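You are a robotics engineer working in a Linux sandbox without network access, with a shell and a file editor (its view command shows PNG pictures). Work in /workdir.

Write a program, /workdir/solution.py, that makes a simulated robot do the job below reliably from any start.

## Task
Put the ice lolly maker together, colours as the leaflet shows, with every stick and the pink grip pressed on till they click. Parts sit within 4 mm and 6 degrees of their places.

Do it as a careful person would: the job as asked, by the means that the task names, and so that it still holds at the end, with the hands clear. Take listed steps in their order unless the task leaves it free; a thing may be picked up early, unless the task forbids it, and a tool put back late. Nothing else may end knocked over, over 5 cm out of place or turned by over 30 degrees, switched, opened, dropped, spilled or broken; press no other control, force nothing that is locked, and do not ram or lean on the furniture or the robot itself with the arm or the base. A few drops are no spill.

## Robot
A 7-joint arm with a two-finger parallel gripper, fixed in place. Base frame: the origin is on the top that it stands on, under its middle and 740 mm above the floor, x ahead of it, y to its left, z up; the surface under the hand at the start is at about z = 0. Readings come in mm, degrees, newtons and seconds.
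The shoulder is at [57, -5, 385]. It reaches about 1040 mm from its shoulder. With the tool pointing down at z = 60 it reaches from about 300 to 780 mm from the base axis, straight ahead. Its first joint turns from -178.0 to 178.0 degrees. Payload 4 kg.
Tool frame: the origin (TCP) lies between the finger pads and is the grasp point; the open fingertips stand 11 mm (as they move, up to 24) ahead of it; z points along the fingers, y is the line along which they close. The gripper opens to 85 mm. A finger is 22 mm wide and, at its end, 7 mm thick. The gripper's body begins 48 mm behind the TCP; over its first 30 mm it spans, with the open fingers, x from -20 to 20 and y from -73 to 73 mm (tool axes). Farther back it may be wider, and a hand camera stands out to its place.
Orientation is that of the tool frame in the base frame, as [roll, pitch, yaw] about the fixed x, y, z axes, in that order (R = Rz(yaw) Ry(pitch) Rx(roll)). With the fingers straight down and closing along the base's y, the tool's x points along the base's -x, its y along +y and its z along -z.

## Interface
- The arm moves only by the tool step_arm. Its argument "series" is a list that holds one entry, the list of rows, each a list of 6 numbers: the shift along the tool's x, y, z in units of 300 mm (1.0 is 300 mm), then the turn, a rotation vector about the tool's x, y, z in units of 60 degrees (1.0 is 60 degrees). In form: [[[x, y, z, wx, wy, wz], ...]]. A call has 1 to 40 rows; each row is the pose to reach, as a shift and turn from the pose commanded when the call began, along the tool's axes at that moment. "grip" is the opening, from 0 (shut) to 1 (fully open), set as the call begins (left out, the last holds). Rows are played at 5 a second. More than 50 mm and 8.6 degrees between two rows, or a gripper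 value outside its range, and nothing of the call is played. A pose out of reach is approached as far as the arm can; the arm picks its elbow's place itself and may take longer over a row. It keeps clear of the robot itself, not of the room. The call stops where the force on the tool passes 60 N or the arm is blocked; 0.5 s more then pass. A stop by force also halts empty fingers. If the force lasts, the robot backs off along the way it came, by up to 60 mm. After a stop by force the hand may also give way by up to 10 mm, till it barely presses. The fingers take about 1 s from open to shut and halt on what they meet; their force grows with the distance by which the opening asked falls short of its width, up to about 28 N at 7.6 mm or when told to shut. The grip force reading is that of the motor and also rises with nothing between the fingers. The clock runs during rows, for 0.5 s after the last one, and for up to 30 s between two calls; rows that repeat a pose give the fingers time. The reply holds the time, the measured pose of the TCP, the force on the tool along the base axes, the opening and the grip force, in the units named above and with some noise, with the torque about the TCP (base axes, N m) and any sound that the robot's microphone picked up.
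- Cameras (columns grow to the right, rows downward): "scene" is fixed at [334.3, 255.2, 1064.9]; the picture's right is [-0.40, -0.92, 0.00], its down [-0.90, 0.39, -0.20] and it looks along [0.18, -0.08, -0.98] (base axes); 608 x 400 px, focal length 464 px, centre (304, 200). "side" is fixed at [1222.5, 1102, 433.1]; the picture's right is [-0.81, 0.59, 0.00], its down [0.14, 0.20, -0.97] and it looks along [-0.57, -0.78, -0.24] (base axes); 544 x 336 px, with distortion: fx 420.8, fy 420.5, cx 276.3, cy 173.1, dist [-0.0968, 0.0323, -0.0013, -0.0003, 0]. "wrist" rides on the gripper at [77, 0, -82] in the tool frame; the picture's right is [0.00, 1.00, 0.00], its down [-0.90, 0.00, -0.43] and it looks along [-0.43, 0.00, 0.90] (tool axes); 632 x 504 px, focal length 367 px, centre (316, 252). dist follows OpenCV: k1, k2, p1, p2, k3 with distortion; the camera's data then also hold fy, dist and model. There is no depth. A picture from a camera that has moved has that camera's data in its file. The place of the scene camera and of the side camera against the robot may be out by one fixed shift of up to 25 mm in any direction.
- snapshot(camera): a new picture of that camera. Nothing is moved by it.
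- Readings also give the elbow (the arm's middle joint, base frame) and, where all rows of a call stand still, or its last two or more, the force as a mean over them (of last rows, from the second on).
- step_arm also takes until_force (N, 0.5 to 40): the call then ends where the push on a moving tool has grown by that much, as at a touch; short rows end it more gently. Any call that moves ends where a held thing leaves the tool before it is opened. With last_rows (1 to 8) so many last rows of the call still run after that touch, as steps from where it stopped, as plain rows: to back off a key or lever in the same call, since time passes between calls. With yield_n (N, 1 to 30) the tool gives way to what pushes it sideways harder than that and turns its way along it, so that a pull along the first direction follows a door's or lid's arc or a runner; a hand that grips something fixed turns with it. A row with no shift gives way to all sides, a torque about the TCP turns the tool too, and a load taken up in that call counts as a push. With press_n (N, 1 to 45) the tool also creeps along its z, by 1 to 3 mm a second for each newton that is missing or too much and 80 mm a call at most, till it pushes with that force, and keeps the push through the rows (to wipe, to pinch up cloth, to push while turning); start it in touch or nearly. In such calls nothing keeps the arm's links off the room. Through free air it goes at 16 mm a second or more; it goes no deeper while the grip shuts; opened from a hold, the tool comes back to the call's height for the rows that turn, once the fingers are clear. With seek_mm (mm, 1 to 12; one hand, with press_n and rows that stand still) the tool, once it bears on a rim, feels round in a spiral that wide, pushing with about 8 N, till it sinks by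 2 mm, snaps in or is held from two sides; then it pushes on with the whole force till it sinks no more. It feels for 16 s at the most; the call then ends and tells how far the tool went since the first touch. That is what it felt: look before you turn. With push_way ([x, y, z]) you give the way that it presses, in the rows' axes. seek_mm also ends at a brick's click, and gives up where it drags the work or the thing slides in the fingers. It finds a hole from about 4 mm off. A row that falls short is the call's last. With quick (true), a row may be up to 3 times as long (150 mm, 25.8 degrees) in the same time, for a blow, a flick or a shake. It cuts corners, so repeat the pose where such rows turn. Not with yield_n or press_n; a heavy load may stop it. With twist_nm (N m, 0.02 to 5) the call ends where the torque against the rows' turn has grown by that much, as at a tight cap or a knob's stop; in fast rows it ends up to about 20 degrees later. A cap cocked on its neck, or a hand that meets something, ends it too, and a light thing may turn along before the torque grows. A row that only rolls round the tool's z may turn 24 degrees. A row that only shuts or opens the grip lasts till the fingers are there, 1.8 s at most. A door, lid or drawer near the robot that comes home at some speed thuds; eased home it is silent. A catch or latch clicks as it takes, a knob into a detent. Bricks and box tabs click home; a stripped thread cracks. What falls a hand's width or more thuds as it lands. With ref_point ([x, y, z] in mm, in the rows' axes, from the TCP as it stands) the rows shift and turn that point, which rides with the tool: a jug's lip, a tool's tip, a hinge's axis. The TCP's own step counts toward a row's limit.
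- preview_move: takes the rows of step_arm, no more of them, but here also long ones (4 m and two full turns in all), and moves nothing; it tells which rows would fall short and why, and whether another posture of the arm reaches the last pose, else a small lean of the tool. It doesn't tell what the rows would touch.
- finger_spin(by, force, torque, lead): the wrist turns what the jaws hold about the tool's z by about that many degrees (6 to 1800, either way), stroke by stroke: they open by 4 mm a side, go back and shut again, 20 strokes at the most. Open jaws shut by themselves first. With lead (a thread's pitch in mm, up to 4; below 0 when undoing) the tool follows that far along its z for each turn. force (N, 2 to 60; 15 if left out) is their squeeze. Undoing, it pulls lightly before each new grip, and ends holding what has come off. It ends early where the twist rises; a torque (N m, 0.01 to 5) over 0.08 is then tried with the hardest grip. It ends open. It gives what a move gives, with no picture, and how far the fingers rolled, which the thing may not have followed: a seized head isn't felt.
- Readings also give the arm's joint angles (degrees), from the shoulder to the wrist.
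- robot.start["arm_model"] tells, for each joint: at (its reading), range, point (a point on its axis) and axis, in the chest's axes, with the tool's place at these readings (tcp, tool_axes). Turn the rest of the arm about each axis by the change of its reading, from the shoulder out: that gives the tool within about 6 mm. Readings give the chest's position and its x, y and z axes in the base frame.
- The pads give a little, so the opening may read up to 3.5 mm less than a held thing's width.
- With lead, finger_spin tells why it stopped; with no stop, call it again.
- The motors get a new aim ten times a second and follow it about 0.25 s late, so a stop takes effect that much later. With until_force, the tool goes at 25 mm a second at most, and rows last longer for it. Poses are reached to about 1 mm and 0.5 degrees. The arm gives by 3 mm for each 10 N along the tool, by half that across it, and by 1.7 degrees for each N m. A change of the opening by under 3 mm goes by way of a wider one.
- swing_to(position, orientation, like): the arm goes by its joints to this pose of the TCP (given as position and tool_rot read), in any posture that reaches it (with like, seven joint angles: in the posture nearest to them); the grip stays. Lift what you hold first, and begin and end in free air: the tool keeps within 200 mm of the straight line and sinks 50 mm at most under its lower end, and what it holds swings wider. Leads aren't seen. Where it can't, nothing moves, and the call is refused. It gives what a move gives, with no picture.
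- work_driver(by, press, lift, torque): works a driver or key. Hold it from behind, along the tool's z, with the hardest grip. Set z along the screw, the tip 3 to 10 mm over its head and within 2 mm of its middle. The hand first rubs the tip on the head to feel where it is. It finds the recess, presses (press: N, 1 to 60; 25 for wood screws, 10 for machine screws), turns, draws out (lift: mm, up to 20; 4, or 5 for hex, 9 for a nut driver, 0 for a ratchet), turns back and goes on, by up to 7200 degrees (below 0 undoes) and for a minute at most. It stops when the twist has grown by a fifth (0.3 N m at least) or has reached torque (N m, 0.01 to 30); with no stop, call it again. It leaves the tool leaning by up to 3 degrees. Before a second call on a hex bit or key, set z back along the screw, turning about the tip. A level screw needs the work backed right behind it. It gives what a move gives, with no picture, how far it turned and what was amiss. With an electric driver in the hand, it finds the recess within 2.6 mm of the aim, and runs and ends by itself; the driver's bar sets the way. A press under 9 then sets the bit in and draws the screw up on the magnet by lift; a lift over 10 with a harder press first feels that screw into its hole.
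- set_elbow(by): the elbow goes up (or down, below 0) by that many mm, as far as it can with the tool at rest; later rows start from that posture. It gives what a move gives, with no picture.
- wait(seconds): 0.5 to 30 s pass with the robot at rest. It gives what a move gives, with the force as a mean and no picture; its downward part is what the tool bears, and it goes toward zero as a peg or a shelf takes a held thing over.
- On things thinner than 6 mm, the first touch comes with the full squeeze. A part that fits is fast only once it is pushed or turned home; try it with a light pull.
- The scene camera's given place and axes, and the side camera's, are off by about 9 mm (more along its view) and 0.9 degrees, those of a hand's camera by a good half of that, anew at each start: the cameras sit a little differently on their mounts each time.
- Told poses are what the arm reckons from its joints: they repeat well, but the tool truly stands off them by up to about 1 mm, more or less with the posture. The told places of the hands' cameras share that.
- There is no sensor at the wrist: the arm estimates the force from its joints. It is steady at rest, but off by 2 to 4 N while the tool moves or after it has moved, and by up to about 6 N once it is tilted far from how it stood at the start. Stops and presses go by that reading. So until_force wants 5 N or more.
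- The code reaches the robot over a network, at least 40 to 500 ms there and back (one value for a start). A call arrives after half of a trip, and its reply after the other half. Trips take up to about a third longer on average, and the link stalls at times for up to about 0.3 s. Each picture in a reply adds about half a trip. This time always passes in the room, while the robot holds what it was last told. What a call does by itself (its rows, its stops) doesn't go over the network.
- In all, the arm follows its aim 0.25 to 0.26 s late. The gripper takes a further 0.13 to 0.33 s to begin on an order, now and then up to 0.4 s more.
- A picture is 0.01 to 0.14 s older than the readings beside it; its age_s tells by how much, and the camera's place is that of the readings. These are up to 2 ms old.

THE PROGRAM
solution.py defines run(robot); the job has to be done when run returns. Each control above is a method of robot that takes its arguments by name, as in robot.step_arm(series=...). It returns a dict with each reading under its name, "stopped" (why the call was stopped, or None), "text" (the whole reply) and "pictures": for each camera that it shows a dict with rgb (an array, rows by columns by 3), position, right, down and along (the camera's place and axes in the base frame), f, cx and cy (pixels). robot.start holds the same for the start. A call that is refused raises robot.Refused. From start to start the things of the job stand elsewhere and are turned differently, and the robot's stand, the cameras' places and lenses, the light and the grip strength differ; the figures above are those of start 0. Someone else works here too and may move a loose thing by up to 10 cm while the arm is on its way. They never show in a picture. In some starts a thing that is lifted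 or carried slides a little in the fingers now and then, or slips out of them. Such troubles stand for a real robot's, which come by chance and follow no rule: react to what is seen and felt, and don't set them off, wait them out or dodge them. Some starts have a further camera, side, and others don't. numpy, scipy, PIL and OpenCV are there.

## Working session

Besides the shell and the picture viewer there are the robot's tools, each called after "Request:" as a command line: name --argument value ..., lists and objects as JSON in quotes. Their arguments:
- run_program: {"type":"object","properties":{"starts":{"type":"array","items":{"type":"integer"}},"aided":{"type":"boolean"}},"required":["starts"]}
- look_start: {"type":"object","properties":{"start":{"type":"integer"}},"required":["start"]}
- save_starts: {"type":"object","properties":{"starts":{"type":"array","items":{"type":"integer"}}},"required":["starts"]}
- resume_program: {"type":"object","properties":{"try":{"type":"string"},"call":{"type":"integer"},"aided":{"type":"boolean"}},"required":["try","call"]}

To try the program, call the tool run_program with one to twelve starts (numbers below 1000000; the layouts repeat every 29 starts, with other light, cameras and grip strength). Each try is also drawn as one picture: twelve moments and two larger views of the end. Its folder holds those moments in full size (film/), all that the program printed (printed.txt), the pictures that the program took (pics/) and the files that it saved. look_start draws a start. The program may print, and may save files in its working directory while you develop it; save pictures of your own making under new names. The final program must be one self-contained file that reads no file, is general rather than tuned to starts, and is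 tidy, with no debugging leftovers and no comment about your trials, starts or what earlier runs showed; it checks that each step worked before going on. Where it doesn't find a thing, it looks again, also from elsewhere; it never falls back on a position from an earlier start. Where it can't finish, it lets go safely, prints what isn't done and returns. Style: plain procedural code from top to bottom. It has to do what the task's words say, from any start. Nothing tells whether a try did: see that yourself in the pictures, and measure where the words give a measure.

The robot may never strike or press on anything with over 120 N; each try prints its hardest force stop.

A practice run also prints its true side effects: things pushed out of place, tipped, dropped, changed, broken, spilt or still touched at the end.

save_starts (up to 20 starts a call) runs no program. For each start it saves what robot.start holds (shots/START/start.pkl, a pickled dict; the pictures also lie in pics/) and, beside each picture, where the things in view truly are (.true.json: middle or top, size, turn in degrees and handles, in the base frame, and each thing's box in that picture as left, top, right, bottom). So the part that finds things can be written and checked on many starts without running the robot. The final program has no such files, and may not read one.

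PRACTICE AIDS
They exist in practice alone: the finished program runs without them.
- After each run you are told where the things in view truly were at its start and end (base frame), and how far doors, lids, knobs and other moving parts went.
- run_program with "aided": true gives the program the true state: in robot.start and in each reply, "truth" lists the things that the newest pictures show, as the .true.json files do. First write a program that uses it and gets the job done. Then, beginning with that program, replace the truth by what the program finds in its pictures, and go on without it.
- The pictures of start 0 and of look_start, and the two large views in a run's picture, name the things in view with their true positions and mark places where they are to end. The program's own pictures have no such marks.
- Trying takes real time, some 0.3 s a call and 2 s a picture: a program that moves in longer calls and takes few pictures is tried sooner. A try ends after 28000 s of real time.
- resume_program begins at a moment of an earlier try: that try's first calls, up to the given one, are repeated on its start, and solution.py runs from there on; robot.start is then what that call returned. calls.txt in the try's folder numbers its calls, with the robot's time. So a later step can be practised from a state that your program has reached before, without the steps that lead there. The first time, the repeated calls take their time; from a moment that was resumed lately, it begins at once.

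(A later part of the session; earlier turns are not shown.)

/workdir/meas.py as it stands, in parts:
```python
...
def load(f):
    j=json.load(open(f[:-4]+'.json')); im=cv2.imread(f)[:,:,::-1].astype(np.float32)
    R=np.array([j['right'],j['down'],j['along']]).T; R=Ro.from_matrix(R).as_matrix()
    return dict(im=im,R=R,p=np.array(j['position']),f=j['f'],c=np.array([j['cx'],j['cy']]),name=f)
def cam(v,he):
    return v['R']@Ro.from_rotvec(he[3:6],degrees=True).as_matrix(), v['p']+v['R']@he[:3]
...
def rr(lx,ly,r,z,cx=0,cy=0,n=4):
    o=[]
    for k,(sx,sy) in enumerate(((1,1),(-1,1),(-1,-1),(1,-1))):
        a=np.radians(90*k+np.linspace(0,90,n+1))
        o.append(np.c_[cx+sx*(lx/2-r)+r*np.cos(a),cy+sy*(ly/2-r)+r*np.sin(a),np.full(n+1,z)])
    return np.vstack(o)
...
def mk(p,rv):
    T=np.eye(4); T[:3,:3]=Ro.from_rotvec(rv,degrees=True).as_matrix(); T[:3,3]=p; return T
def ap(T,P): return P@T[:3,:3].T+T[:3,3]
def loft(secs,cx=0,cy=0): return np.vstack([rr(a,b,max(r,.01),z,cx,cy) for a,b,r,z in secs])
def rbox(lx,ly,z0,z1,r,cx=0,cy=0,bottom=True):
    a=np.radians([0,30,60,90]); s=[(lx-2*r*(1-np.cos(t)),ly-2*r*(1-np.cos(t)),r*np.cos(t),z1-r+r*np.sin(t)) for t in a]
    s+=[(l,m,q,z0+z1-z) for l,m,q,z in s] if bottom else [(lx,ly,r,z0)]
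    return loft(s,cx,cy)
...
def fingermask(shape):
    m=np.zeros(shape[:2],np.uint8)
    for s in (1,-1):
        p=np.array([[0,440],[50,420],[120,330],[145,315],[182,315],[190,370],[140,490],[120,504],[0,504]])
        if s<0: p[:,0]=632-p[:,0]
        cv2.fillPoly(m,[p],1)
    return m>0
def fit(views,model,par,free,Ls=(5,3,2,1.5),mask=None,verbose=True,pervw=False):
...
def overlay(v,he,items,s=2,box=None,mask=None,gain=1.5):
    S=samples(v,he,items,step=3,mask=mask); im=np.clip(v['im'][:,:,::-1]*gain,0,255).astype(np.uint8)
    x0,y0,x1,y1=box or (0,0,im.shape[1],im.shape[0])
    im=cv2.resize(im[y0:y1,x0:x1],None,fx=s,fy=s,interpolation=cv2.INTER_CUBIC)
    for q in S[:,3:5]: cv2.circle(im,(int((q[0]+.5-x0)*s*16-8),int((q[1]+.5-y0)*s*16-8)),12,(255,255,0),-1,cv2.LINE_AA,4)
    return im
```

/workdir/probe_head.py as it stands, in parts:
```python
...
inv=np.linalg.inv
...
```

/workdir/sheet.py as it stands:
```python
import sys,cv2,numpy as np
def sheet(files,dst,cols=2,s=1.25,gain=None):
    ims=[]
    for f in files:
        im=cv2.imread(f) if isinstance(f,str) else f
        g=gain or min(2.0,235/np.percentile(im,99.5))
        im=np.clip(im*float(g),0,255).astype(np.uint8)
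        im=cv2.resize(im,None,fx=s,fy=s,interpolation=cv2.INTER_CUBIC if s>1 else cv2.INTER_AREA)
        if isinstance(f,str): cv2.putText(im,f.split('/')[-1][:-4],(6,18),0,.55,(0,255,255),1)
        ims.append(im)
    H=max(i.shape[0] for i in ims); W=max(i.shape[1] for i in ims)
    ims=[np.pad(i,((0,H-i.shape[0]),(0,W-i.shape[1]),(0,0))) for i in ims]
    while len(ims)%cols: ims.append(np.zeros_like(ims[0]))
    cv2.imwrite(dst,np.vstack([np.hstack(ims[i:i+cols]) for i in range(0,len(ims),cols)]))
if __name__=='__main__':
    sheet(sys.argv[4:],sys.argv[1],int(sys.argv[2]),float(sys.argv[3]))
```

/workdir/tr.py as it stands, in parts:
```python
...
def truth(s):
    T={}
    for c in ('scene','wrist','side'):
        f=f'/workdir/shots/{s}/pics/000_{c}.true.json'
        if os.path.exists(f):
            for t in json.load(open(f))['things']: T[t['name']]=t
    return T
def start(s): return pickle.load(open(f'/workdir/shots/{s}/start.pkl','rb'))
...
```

View /workdir/v/a.png

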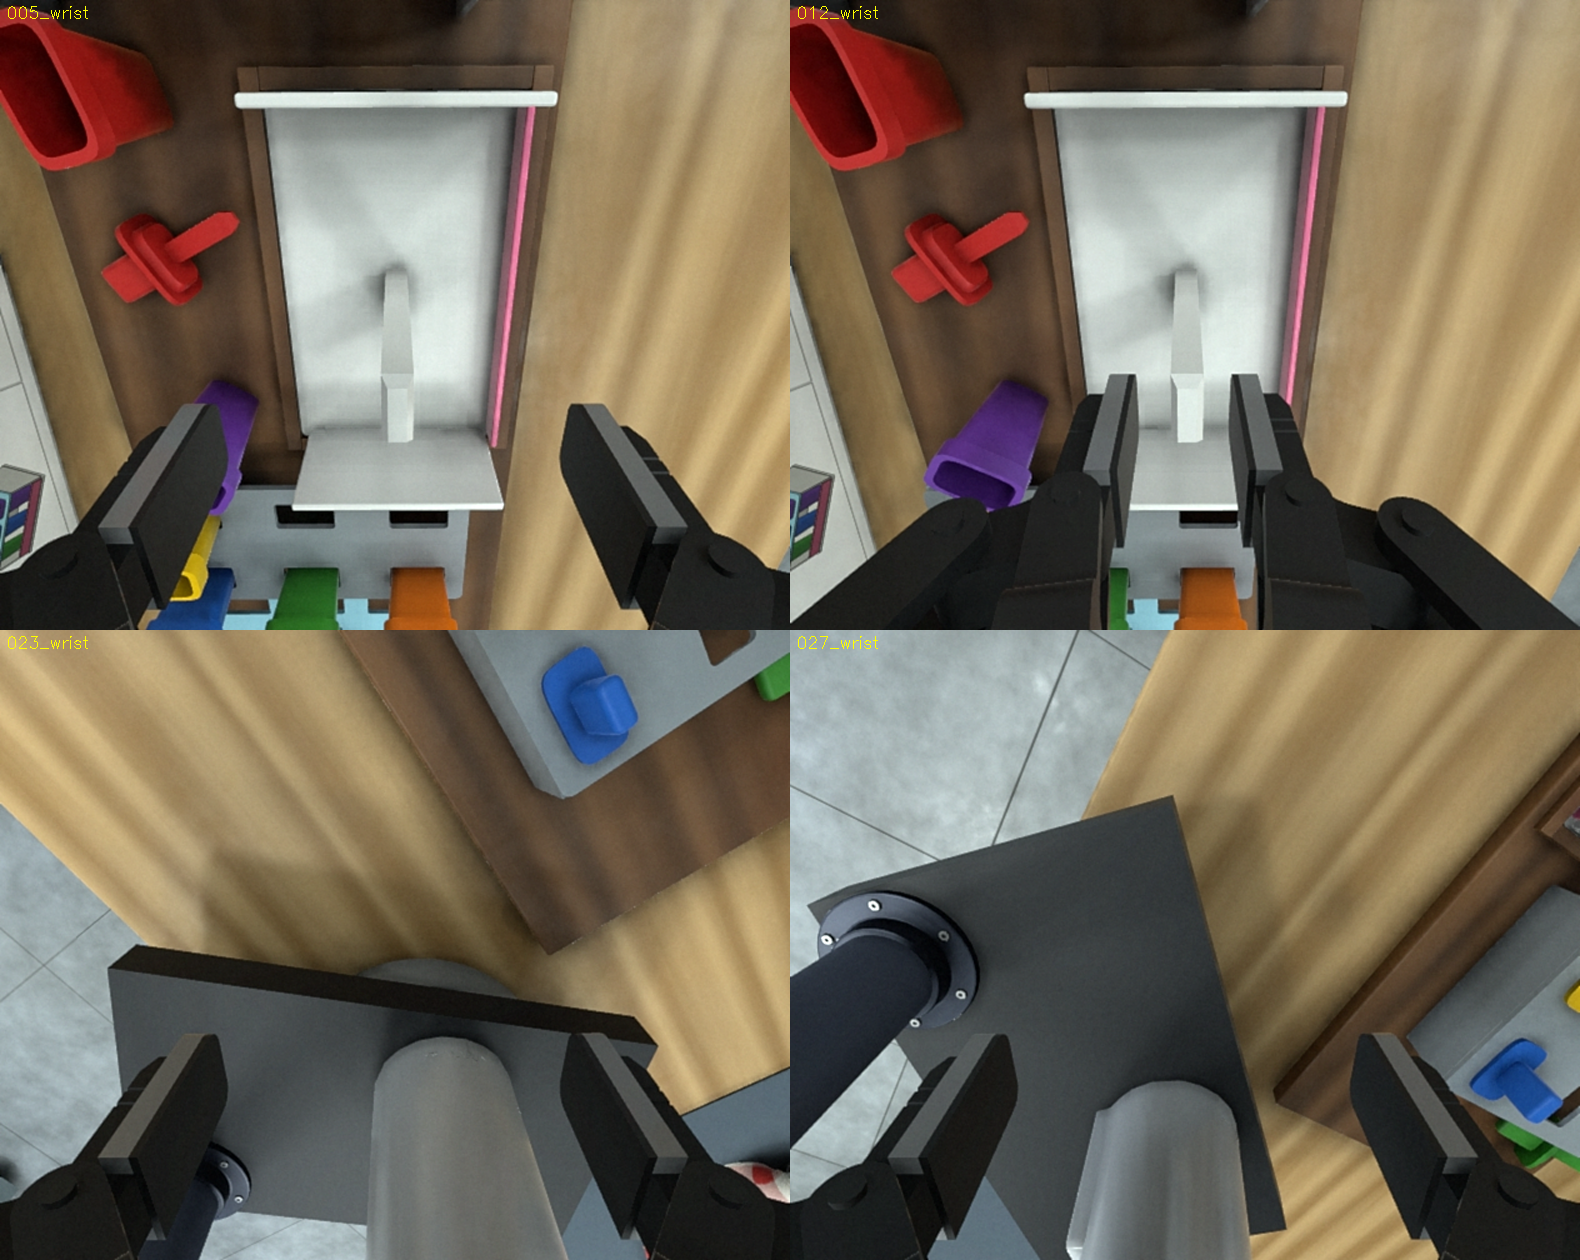

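```bash
cd /workdir; python3 - <<'E'
from meas import *
np.set_printoptions(suppress=True,precision=1)
he=np.array([.78,.03,1.45,0,-.13,.12])
def ray(v,uv):
    R,p=cam(v,he); d=R@np.r_[(np.array(uv)-v['c'])/v['f'],1]; return p,d/np.linalg.norm(d)
def tri(*o):
    A=0;b=0
    for v,uv in o:
        p,d=ray(v,uv); M=np.eye(3)-np.outer(d,d); A=A+M; b=b+M@p
    return np.linalg.solve(A,b)
def onz(v,uv,z):
    p,d=ray(v,uv); return p+d*(z-p[2])/d[2]
a=load('runs/004_start0/pics/023_wrist.png'); b=load('runs/004_start0/pics/027_wrist.png')
print(tri((a,(86,270)),(b,(306,134))),tri((a,(526,332)),(b,(397,479))))
for z in (70,80): print(onz(a,(110,252),z))
print(onz(b,(14,222),100),onz(b,(84,264),105),onz(b,(152,272),103),onz(b,(120,265),130), onz(a,(330,263),0),onz(a,(330,263),40), onz(a,(250,475),100))
# leaflet in scene picture of start 1 / side picture
from tr import *
for s in (1,6,7,8,18):
    v=load(f'shots/{s}/pics/000_scene.png'); t=truth(s).get('lolly leaflet'); print(s,t)
he=np.zeros(6)
v=load('shots/1/pics/000_scene.png'); t=truth(1)['lolly leaflet']; L=np.linalg.inv(mk([*t['centre'][:2],0],[0,0,t['yaw']]))
k=608/790
for uv,z in (((1024-790,208),3),((1268-790,172),3),((975-790,28),265)): print(ap(L,onz(v,np.array(uv)*k,z)))
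E
python3 - <<'E'
import sys; sys.path.insert(0,'/workdir')
import os; os.chdir('/workdir')
from sheet import *
ims=[cv2.imread(f'shots/{s}/pics/000_side.png') for s in (1,3,8,10,17,18,19,23,22)]
sheet(ims,'v/a.png',3,0.97)
E
```

```text
[120.7 217.8 100.6] [ 120.1 -129.4  101.5]
[120.1 214.5  70. ]
[125.8 209.2  80. ]
[-91.7 214.6 100. ] [-57.3 173.9 105. ] [-13.9 154.4 103. ] [-14.4 175.1 130. ] [105.   25.6   0. ] [125.   30.6  40. ] [-99.4  75.1 100. ]
1 {'name': 'lolly leaflet', 'centre': [-67.0, -764.0, 133.0], 'size': [420.0, 193.0, 265.0], 'yaw': 126.0, 'tilt': 0, 'foot_top_z': [0.0, 265.0], 'box': [59, 85, 241, 233]}
6 {'name': 'lolly leaflet', 'centre': [810.0, -19.0, 133.0], 'size': [420.0, 193.0, 265.0], 'yaw': -134.0, 'tilt': 0, 'foot_top_z': [0.0, 265.0], 'box': [129, 105, 261, 226]}
7 None
8 {'name': 'lolly leaflet', 'centre': [639.0, 182.0, 133.0], 'size': [420.0, 193.0, 265.0], 'yaw': -53.0, 'tilt': 0, 'foot_top_z': [0.0, 265.0], 'box': [88, 89, 263, 265]}
18 {'name': 'lolly leaflet', 'centre': [624.0, -394.0, 133.0], 'size': [420.0, 193.0, 265.0], 'yaw': 173.0, 'tilt': 0, 'foot_top_z': [0.0, 265.0], 'box': [21, 93, 202, 274]}
[-178.3  -81.7    3. ]
[237.8 -84.9   3. ]
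[-179.5   63.7  265. ]
```

View /workdir/v/a.png

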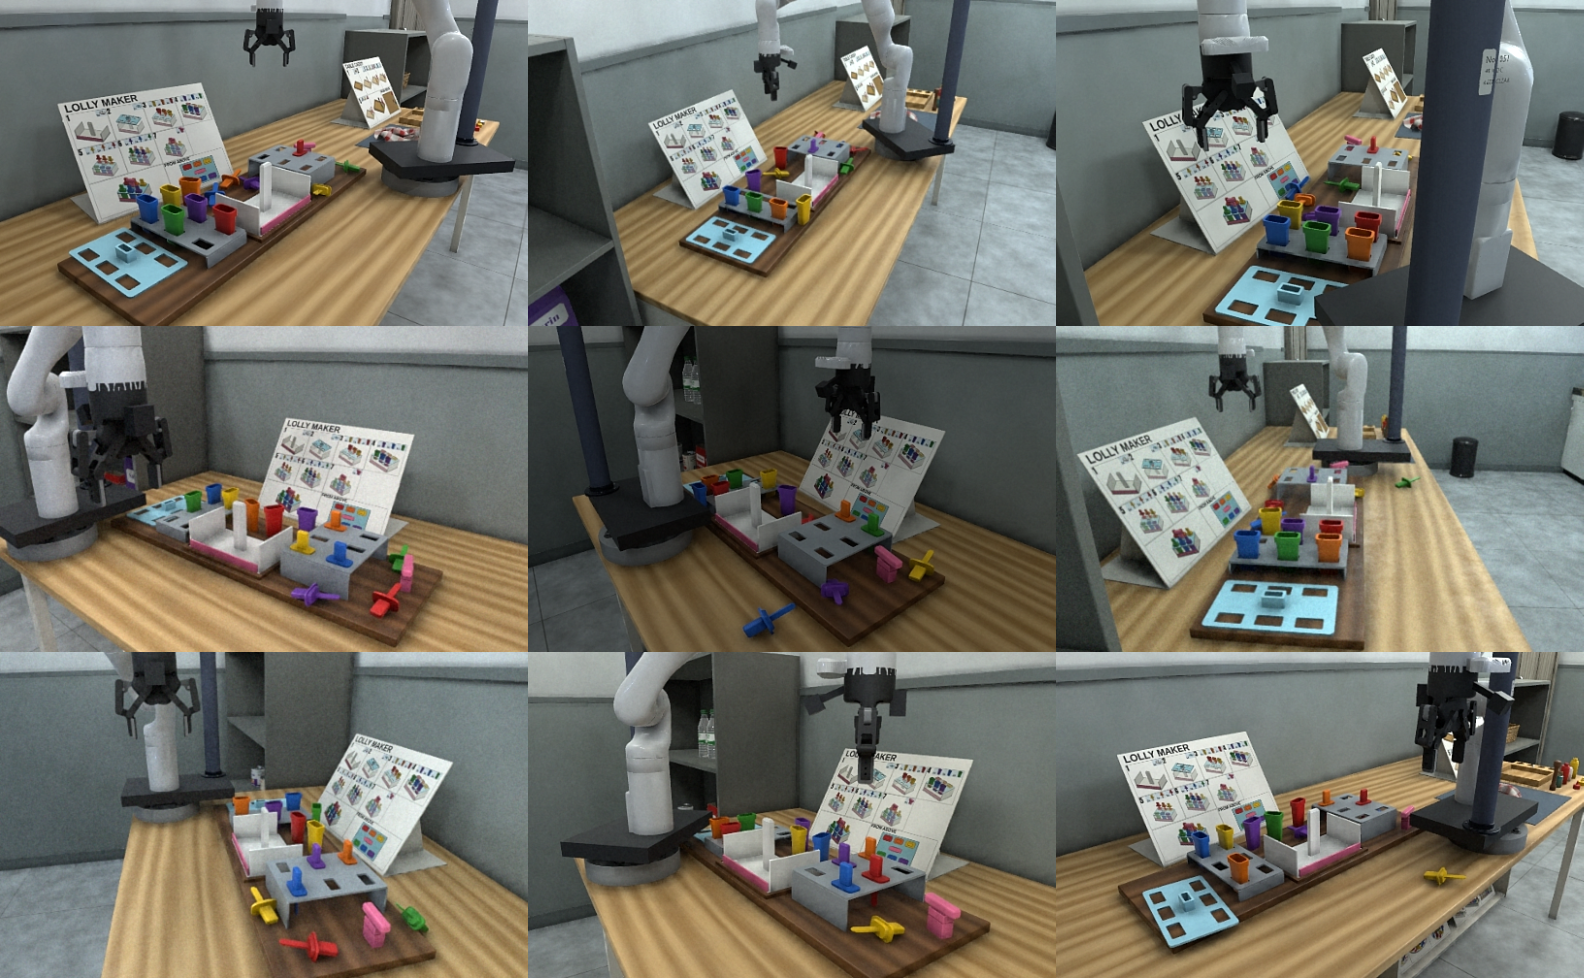

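```bash
cd /workdir; python3 - <<'E'
from meas import *
from tr import *
from sheet import sheet
out=[]
for s,c in ((23,'side'),(22,'side'),(10,'side'),(8,'side'),(14,'scene'),(4,'scene')):
    d=start(s); p=d['pictures'][c]; R=np.array([p['right'],p['down'],p['along']]).T
    T=np.eye(4); T[:3,:3]=Ro.from_euler('xyz',d['tool_rot'],degrees=True).as_matrix(); T[:3,3]=d['position']
    def pr(P):
        q=(ap(T,np.array(P,float))-p['position'])@R
        return cv2.projectPoints(q,np.zeros(3),np.zeros(3),np.array([[p['f'],0,p['cx']],[0,p.get('fy',p['f']),p['cy']],[0,0,1]]),np.array(p.get('dist',np.zeros(5)),float))[0].reshape(-1,2)
    c0=pr([[0,0,-80]])[0]; r=np.linalg.norm(pr([[0,0,-80]])[0]-pr([[0,0,-80]]+T[:3,:3].T@R[:,0]*140)[0])
    k=260/r; M=np.array([[k,0,260-k*c0[0]],[0,k,260-k*c0[1]]])
    im=cv2.warpAffine(p['rgb'][:,:,::-1],M,(520,520),flags=cv2.INTER_CUBIC); im=(255*(im/255)**.6).astype(np.uint8)
    for P,col in (([[0,0,z] for z in range(-200,20,20)],(0,255,255)),([[x,0,-82] for x in range(-100,101,20)],(0,0,255)),([[77,0,-82]],(0,255,0)),([[0,y,-48] for y in (-73,73)],(255,255,0))):
        for q in pr(P): cv2.circle(im,tuple(int(a) for a in M@np.r_[q-.5,1]),2,col,-1)
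    out.append(im)
sheet(out,'v/a.png',3,1.0,1)
E
```

```text
(no output)
```

View /workdir/v/a.png

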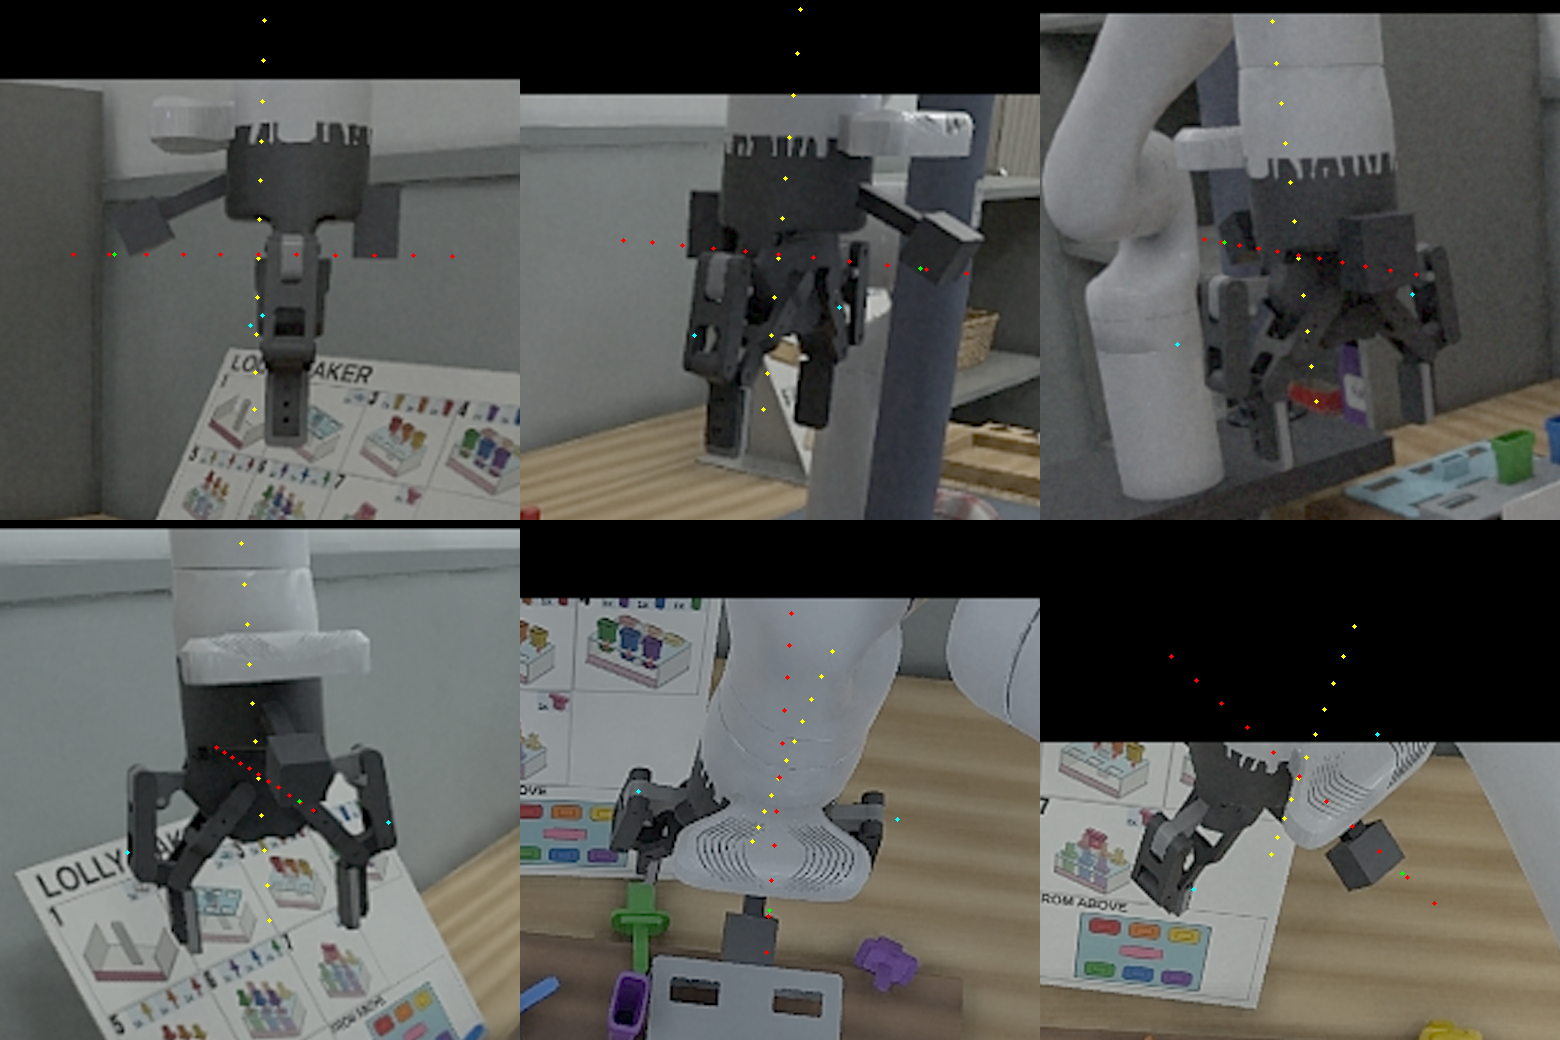

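```bash
cd /workdir
python3 - <<'E'
from tr import *
import cv2
from sheet import sheet
out=[]
for c in ('wrist','scene'):
    Hh=np.zeros((200,720))
    for s in range(29):
        im=cv2.GaussianBlur(start(s)['pictures'][c]['rgb'],(0,0),.8).astype(np.float32)/255
        h=cv2.cvtColor(im,cv2.COLOR_RGB2HSV).reshape(-1,3); h=h[h[:,2]>.12]
        Hh+=np.histogram2d(h[:,1],(h[:,0]+45)%360,bins=(200,720),range=((0,1.001),(0,360)))[0]
    im=cv2.applyColorMap((np.log1p(Hh)/np.log1p(Hh.max())*255).astype(np.uint8)[::-1].copy(),cv2.COLORMAP_TURBO)
    im=cv2.resize(im,(1440,400),interpolation=cv2.INTER_NEAREST)
    for hh in range(-40,320,20): cv2.putText(im,str(hh),(int((hh+45)*4)-8,395),0,.4,(255,255,255)); cv2.line(im,(int((hh+45)*4),0),(int((hh+45)*4),8),(255,255,255))
    for ss in range(1,10): cv2.putText(im,str(ss/10),(0,400-ss*40+4),0,.4,(255,255,255))
    out.append(im)
cv2.imwrite('v/a.png',np.vstack(out))
for s in range(29):
    p=start(s)['pictures']; print(s,[int(p[c]['rgb'].mean()) for c in p],end='; ')
E
```

```text
0 [63, 58, 65]; 1 [76, 65, 61]; 2 [66, 60, 59]; 3 [66, 68, 67]; 4 [76, 89, 71]; 5 [62, 74, 61]; 6 [80, 57, 60]; 7 [75, 70, 70]; 8 [64, 63, 64]; 9 [67, 62, 59]; 10 [58, 62, 58]; 11 [69, 57, 58]; 12 [76, 58, 61]; 13 [62, 67, 61]; 14 [64, 60, 76]; 15 [63, 63, 66]; 16 [74, 62, 70]; 17 [65, 66, 30]; 18 [73, 59, 73]; 19 [79, 66, 65]; 20 [77, 75, 73]; 21 [64, 61, 60]; 22 [69, 59, 61]; 23 [74, 56, 51]; 24 [58, 64, 58]; 25 [63, 62, 56]; 26 [64, 67, 54]; 27 [57, 63, 71]; 28 [59, 52, 59]; 
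```

View /workdir/v/a.png

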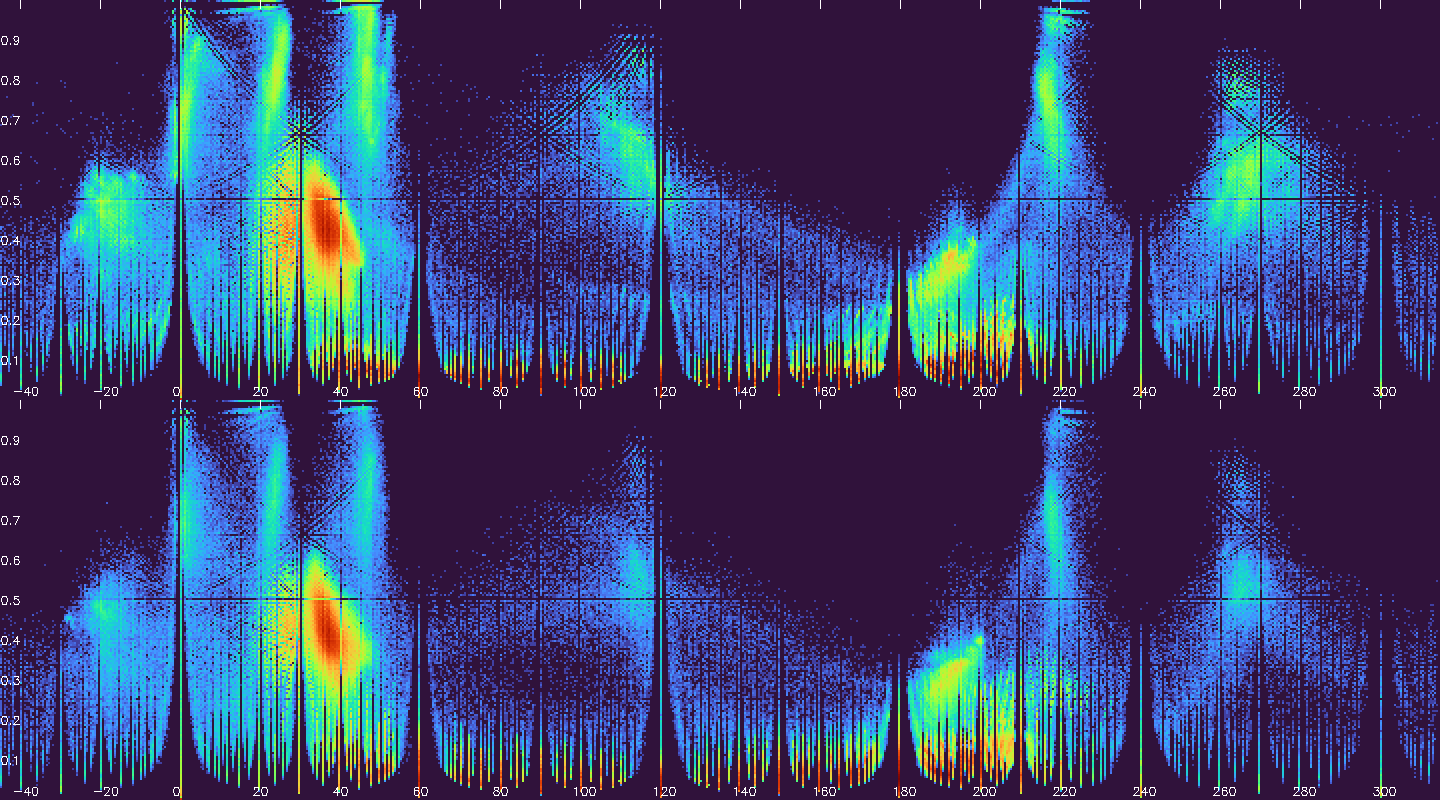

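```bash
cd /workdir
cat > fit2.py <<'E'
import fit1
from fit1 import *
par=pickle.load(open('par1.pkl','rb'))
def se(lx,ly,n,z):
    t=np.radians(np.arange(0,360,11.25)); c,s=np.cos(t),np.sin(t)
    r=(abs(c)**n+abs(s)**n)**(-1/n)
    return np.c_[lx/2*r*c,ly/2*r*s,np.full(len(t),z)]
def sl(S): return np.vstack([se(*s) for s in S])
def mould(p):
    return [('s',sl([(p['Mx'],p['My'],p['Mn'],80),(p['Mx'],p['My'],p['Mn'],80-p['Mh'])])),('s',sl([(p['Mx2'],p['My2'],p['Mn2'],80-p['Mh']),(p['Mx3'],p['My3'],p['Mn2'],0)])),('r',se(p['Mix'],p['Miy'],p['Min'],80.01))]
def stick(p,full=True):
    o=[('s',sl([(p['Sx'],p['Sy'],p['Sn'],0),(p['Sx'],p['Sy'],p['Sn'],p['St'])])),('s',rbox(p['Hx'],p['Hy'],p['St'],p['Hz'],p['Hr'],bottom=False))]
    if full: o+=[('s',sl([(p['Px'],p['Py'],5,0),(p['Px2'],p['Py2'],5,-p['Pz'])])),('s',loft([(p['Bx'],p['By'],.5,-p['Pz']),(p['Bx'],p['By'],.5,p['Bc']-p['Bz']),(p['Bx2'],p['By'],.5,-p['Bz'])]))]
    return o
fit1.mould=mould; fit1.stick=stick
par.update(Mn=5,Mn2=5,Min=5,Sn=5,Px=40,Py=21,Px2=39,Py2=20,By=2.5,wz=92,wx=104.5,wt=5,My=28,Sy=29,Kz=41)
m0=fit1.model
def model(p):
    o=m0(p); B=mk([p['bx'],p['by'],p['bz']],[0,0,p['ba']])
    o=[i for i in o if i[2]!='w']
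    T=B@mk([p['tx'],p['ty'],0],[0,0,0])
    for s in (-1,1): o+=[('r',ap(T,rr(p['wt'],p['wl'],1,p['wz'],s*p['wx'])),'w'),('o',ap(T,loft([(p['wt'],p['wl'],1,z) for z in (24,p['wz']-1)],s*p['wx'])),'w')]
    o+=[('r',ap(B,rr(p['Bl'],p['Bw'],.5,20,p['Bx0'],p['By0'])),'B')]
    return o
par.update(Bl=830,Bw=280,Bx0=0,By0=0)
views=[load(f) for f in sorted(glob.glob('runs/003_start0/pics/*_wrist.png'))[1:-1]]
fm=fingermask(views[0]['im'].shape)
fixed={'bx','by','ba','bra','brb','sz','Nx','Ny'}
fit(views,model,par,['wz','wx','wt','wl'],Ls=(6,4,3),mask=fm)
fit(views,model,par,[k for k in par if k not in fixed and k not in ('Mr','Mr2','Mir','Sr','Pr')],Ls=(3,2,1.5),mask=fm)
print({k:round(float(x),2) for k,x in par.items() if k[:3] not in M}); pickle.dump(par,open('par2.pkl','wb'))
he=np.array([par['h%d'%i] for i in range(7)])
def tip(o): return 11+np.sqrt(57.5**2-(o/2-5.5)**2)-44
from sheet import sheet
out=[]
for n,o in (('005',85.2),('012',25)):
    v=load(f'runs/004_start0/pics/{n}_wrist.png')
    v['p']=np.array([77,0,-82.]); a=np.radians(25.5); v['R']=np.array([[0,1,0],[-np.cos(a),0,-np.sin(a)],[-np.sin(a),0,np.cos(a)]]).T
    it=[('s',loft([(22,7.5,.1,tip(o)-37.5),(22,7.5,.1,tip(o))],0,s*(o/2+3.75)),str(s)) for s in(-1,1)]
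    out.append(overlay(v,he,it,2.4,(0,280,632,504),gain=2.2))
sheet(out,'v/a.png',1,1.0,1)
for s in range(0,29,4):
    import tr
    d=tr.start(s); p=d['pictures']['wrist']; R=Ro.from_euler('xyz',d['tool_rot'],degrees=True).as_matrix()
    print(np.round(R.T@(p['position']-d['position']),1),np.round(R.T@p['along'],4),np.round(R.T@p['right'],4))
E
time python3 fit2.py
```

```text
6 20484 med 0.317
4 20530 med 0.294
3 20431 med 0.282
3 20569 med 0.235
2 20369 med 0.222
1.5 20271 med 0.22
{'h0': 0.81, 'h1': 0.05, 'h2': 1.85, 'h3': -0.01, 'h4': -0.12, 'h5': 0.11, 'h6': -0.19, 'bx': 527.0, 'by': 117.0, 'bz': 0.47, 'ba': -135.0, 'bra': 0.0, 'brb': 0.0, 'sx': 218.1, 'sy': 9.81, 'sl': 156.32, 'sw': 196.14, 'sz': 80.0, 'spx': 85.26, 'spy': 69.96, 'shx': 41.17, 'shy': 21.91, 'mx': -192.02, 'my': 9.93, 'ml': 116.61, 'mw': 230.34, 'mz': 50.13, 'mpx': 64.94, 'mpy': 80.01, 'mhx': 23.61, 'mhy': 41.29, 'dx': -341.66, 'dy': 15.29, 'da': 89.93, 'dl': 214.65, 'dw': 132.66, 'dr': 8.47, 'dz': 24.48, 'dpx': 66.03, 'dpy': 86.18, 'dhx': 45.19, 'dhy': 25.47, 'slx': 40.04, 'sly': 22.3, 'slz': 46.52, 'six': 30.46, 'siy': 12.7, 'tx': 0.49, 'ty': -55.1, 'wx': 104.6, 'wt': 4.72, 'wl': 129.43, 'wz': 91.38, 'px': 30.41, 'py': 12.21, 'pz': 138.24, 'qx': 24.05, 'qy': 7.02, 'qz': 143.89, 'kx': 203.82, 'ky': -63.25, 'kt': 3.75, 'kz': 45.05, 'Mx': 50.23, 'My': 27.66, 'Mr': 8.24, 'Mh': 12.11, 'Mx2': 44.44, 'My2': 24.27, 'Mx3': 35.86, 'My3': 19.7, 'Mr2': 5.45, 'Mix': 41.2, 'Miy': 22.56, 'Mir': 6.86, 'Sx': 52.0, 'Sy': 28.44, 'Sr': 8.4, 'St': 4.04, 'Hx': 24.43, 'Hy': 11.97, 'Hz': 42.24, 'Hr': 4.63, 'Px': 43.05, 'Py': 21.98, 'Pr': 5.07, 'Pz': 5.92, 'Px2': 35.07, 'Py2': 20.87, 'Bx': 12.5, 'By': 0.93, 'Bz': 54.87, 'Bc': 6.58, 'Bx2': 6.33, 'Gx': 72.1, 'Gy': 18.31, 'Gz': 40.4, 'Gr': 4.87, 'Kx': 40.03, 'Ky': 22.03,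 'Kz': 41.46, 'Kr': 2.37, 'Nx': 30.0, 'Ny': 12.0, 'gx': 383.64, 'gy': 71.74, 'ga': -45.96, 'Mn': 5.15, 'Mn2': 5.16, 'Min': 5.22, 'Sn': 5.22, 'Bl': 827.04, 'Bw': 278.14, 'Bx0': 0.79, 'By0': -0.37}
[ 77.    0.3 -81.4] [-4.288e-01 -5.000e-04  9.033e-01] [-0.001  1.     0.   ]
[ 77.6   0.3 -81.3] [-4.317e-01 -8.000e-04  9.021e-01] [-1.e-04  1.e+00  9.e-04]
[ 77.4   0.6 -82. ] [-0.4318 -0.0013  0.9019] [-1.1e-03  1.0e+00  9.0e-04]
[ 76.4  -0.5 -81.7] [-4.291e-01 -1.000e-04  9.032e-01] [-0.e+00  1.e+00  1.e-04]
[ 77.    0.6 -81.6] [-4.304e-01 -1.000e-04  9.026e-01] [-9.e-04  1.e+00 -3.e-04]
[ 77.1   0.6 -81.6] [-4.304e-01 -7.000e-04  9.027e-01] [7.0e-04 1.0e+00 1.2e-03]
[ 76.3  -0.3 -81.6] [-0.4299 -0.0017  0.9029] [-0.002  1.     0.001]
[ 76.6   0.2 -81.6] [-4.297e-01  8.000e-04  9.030e-01] [ 1.8e-03  1.0e+00 -1.0e-04]
real	0m40.244s
user	0m44.984s
sys	0m0.494s
```

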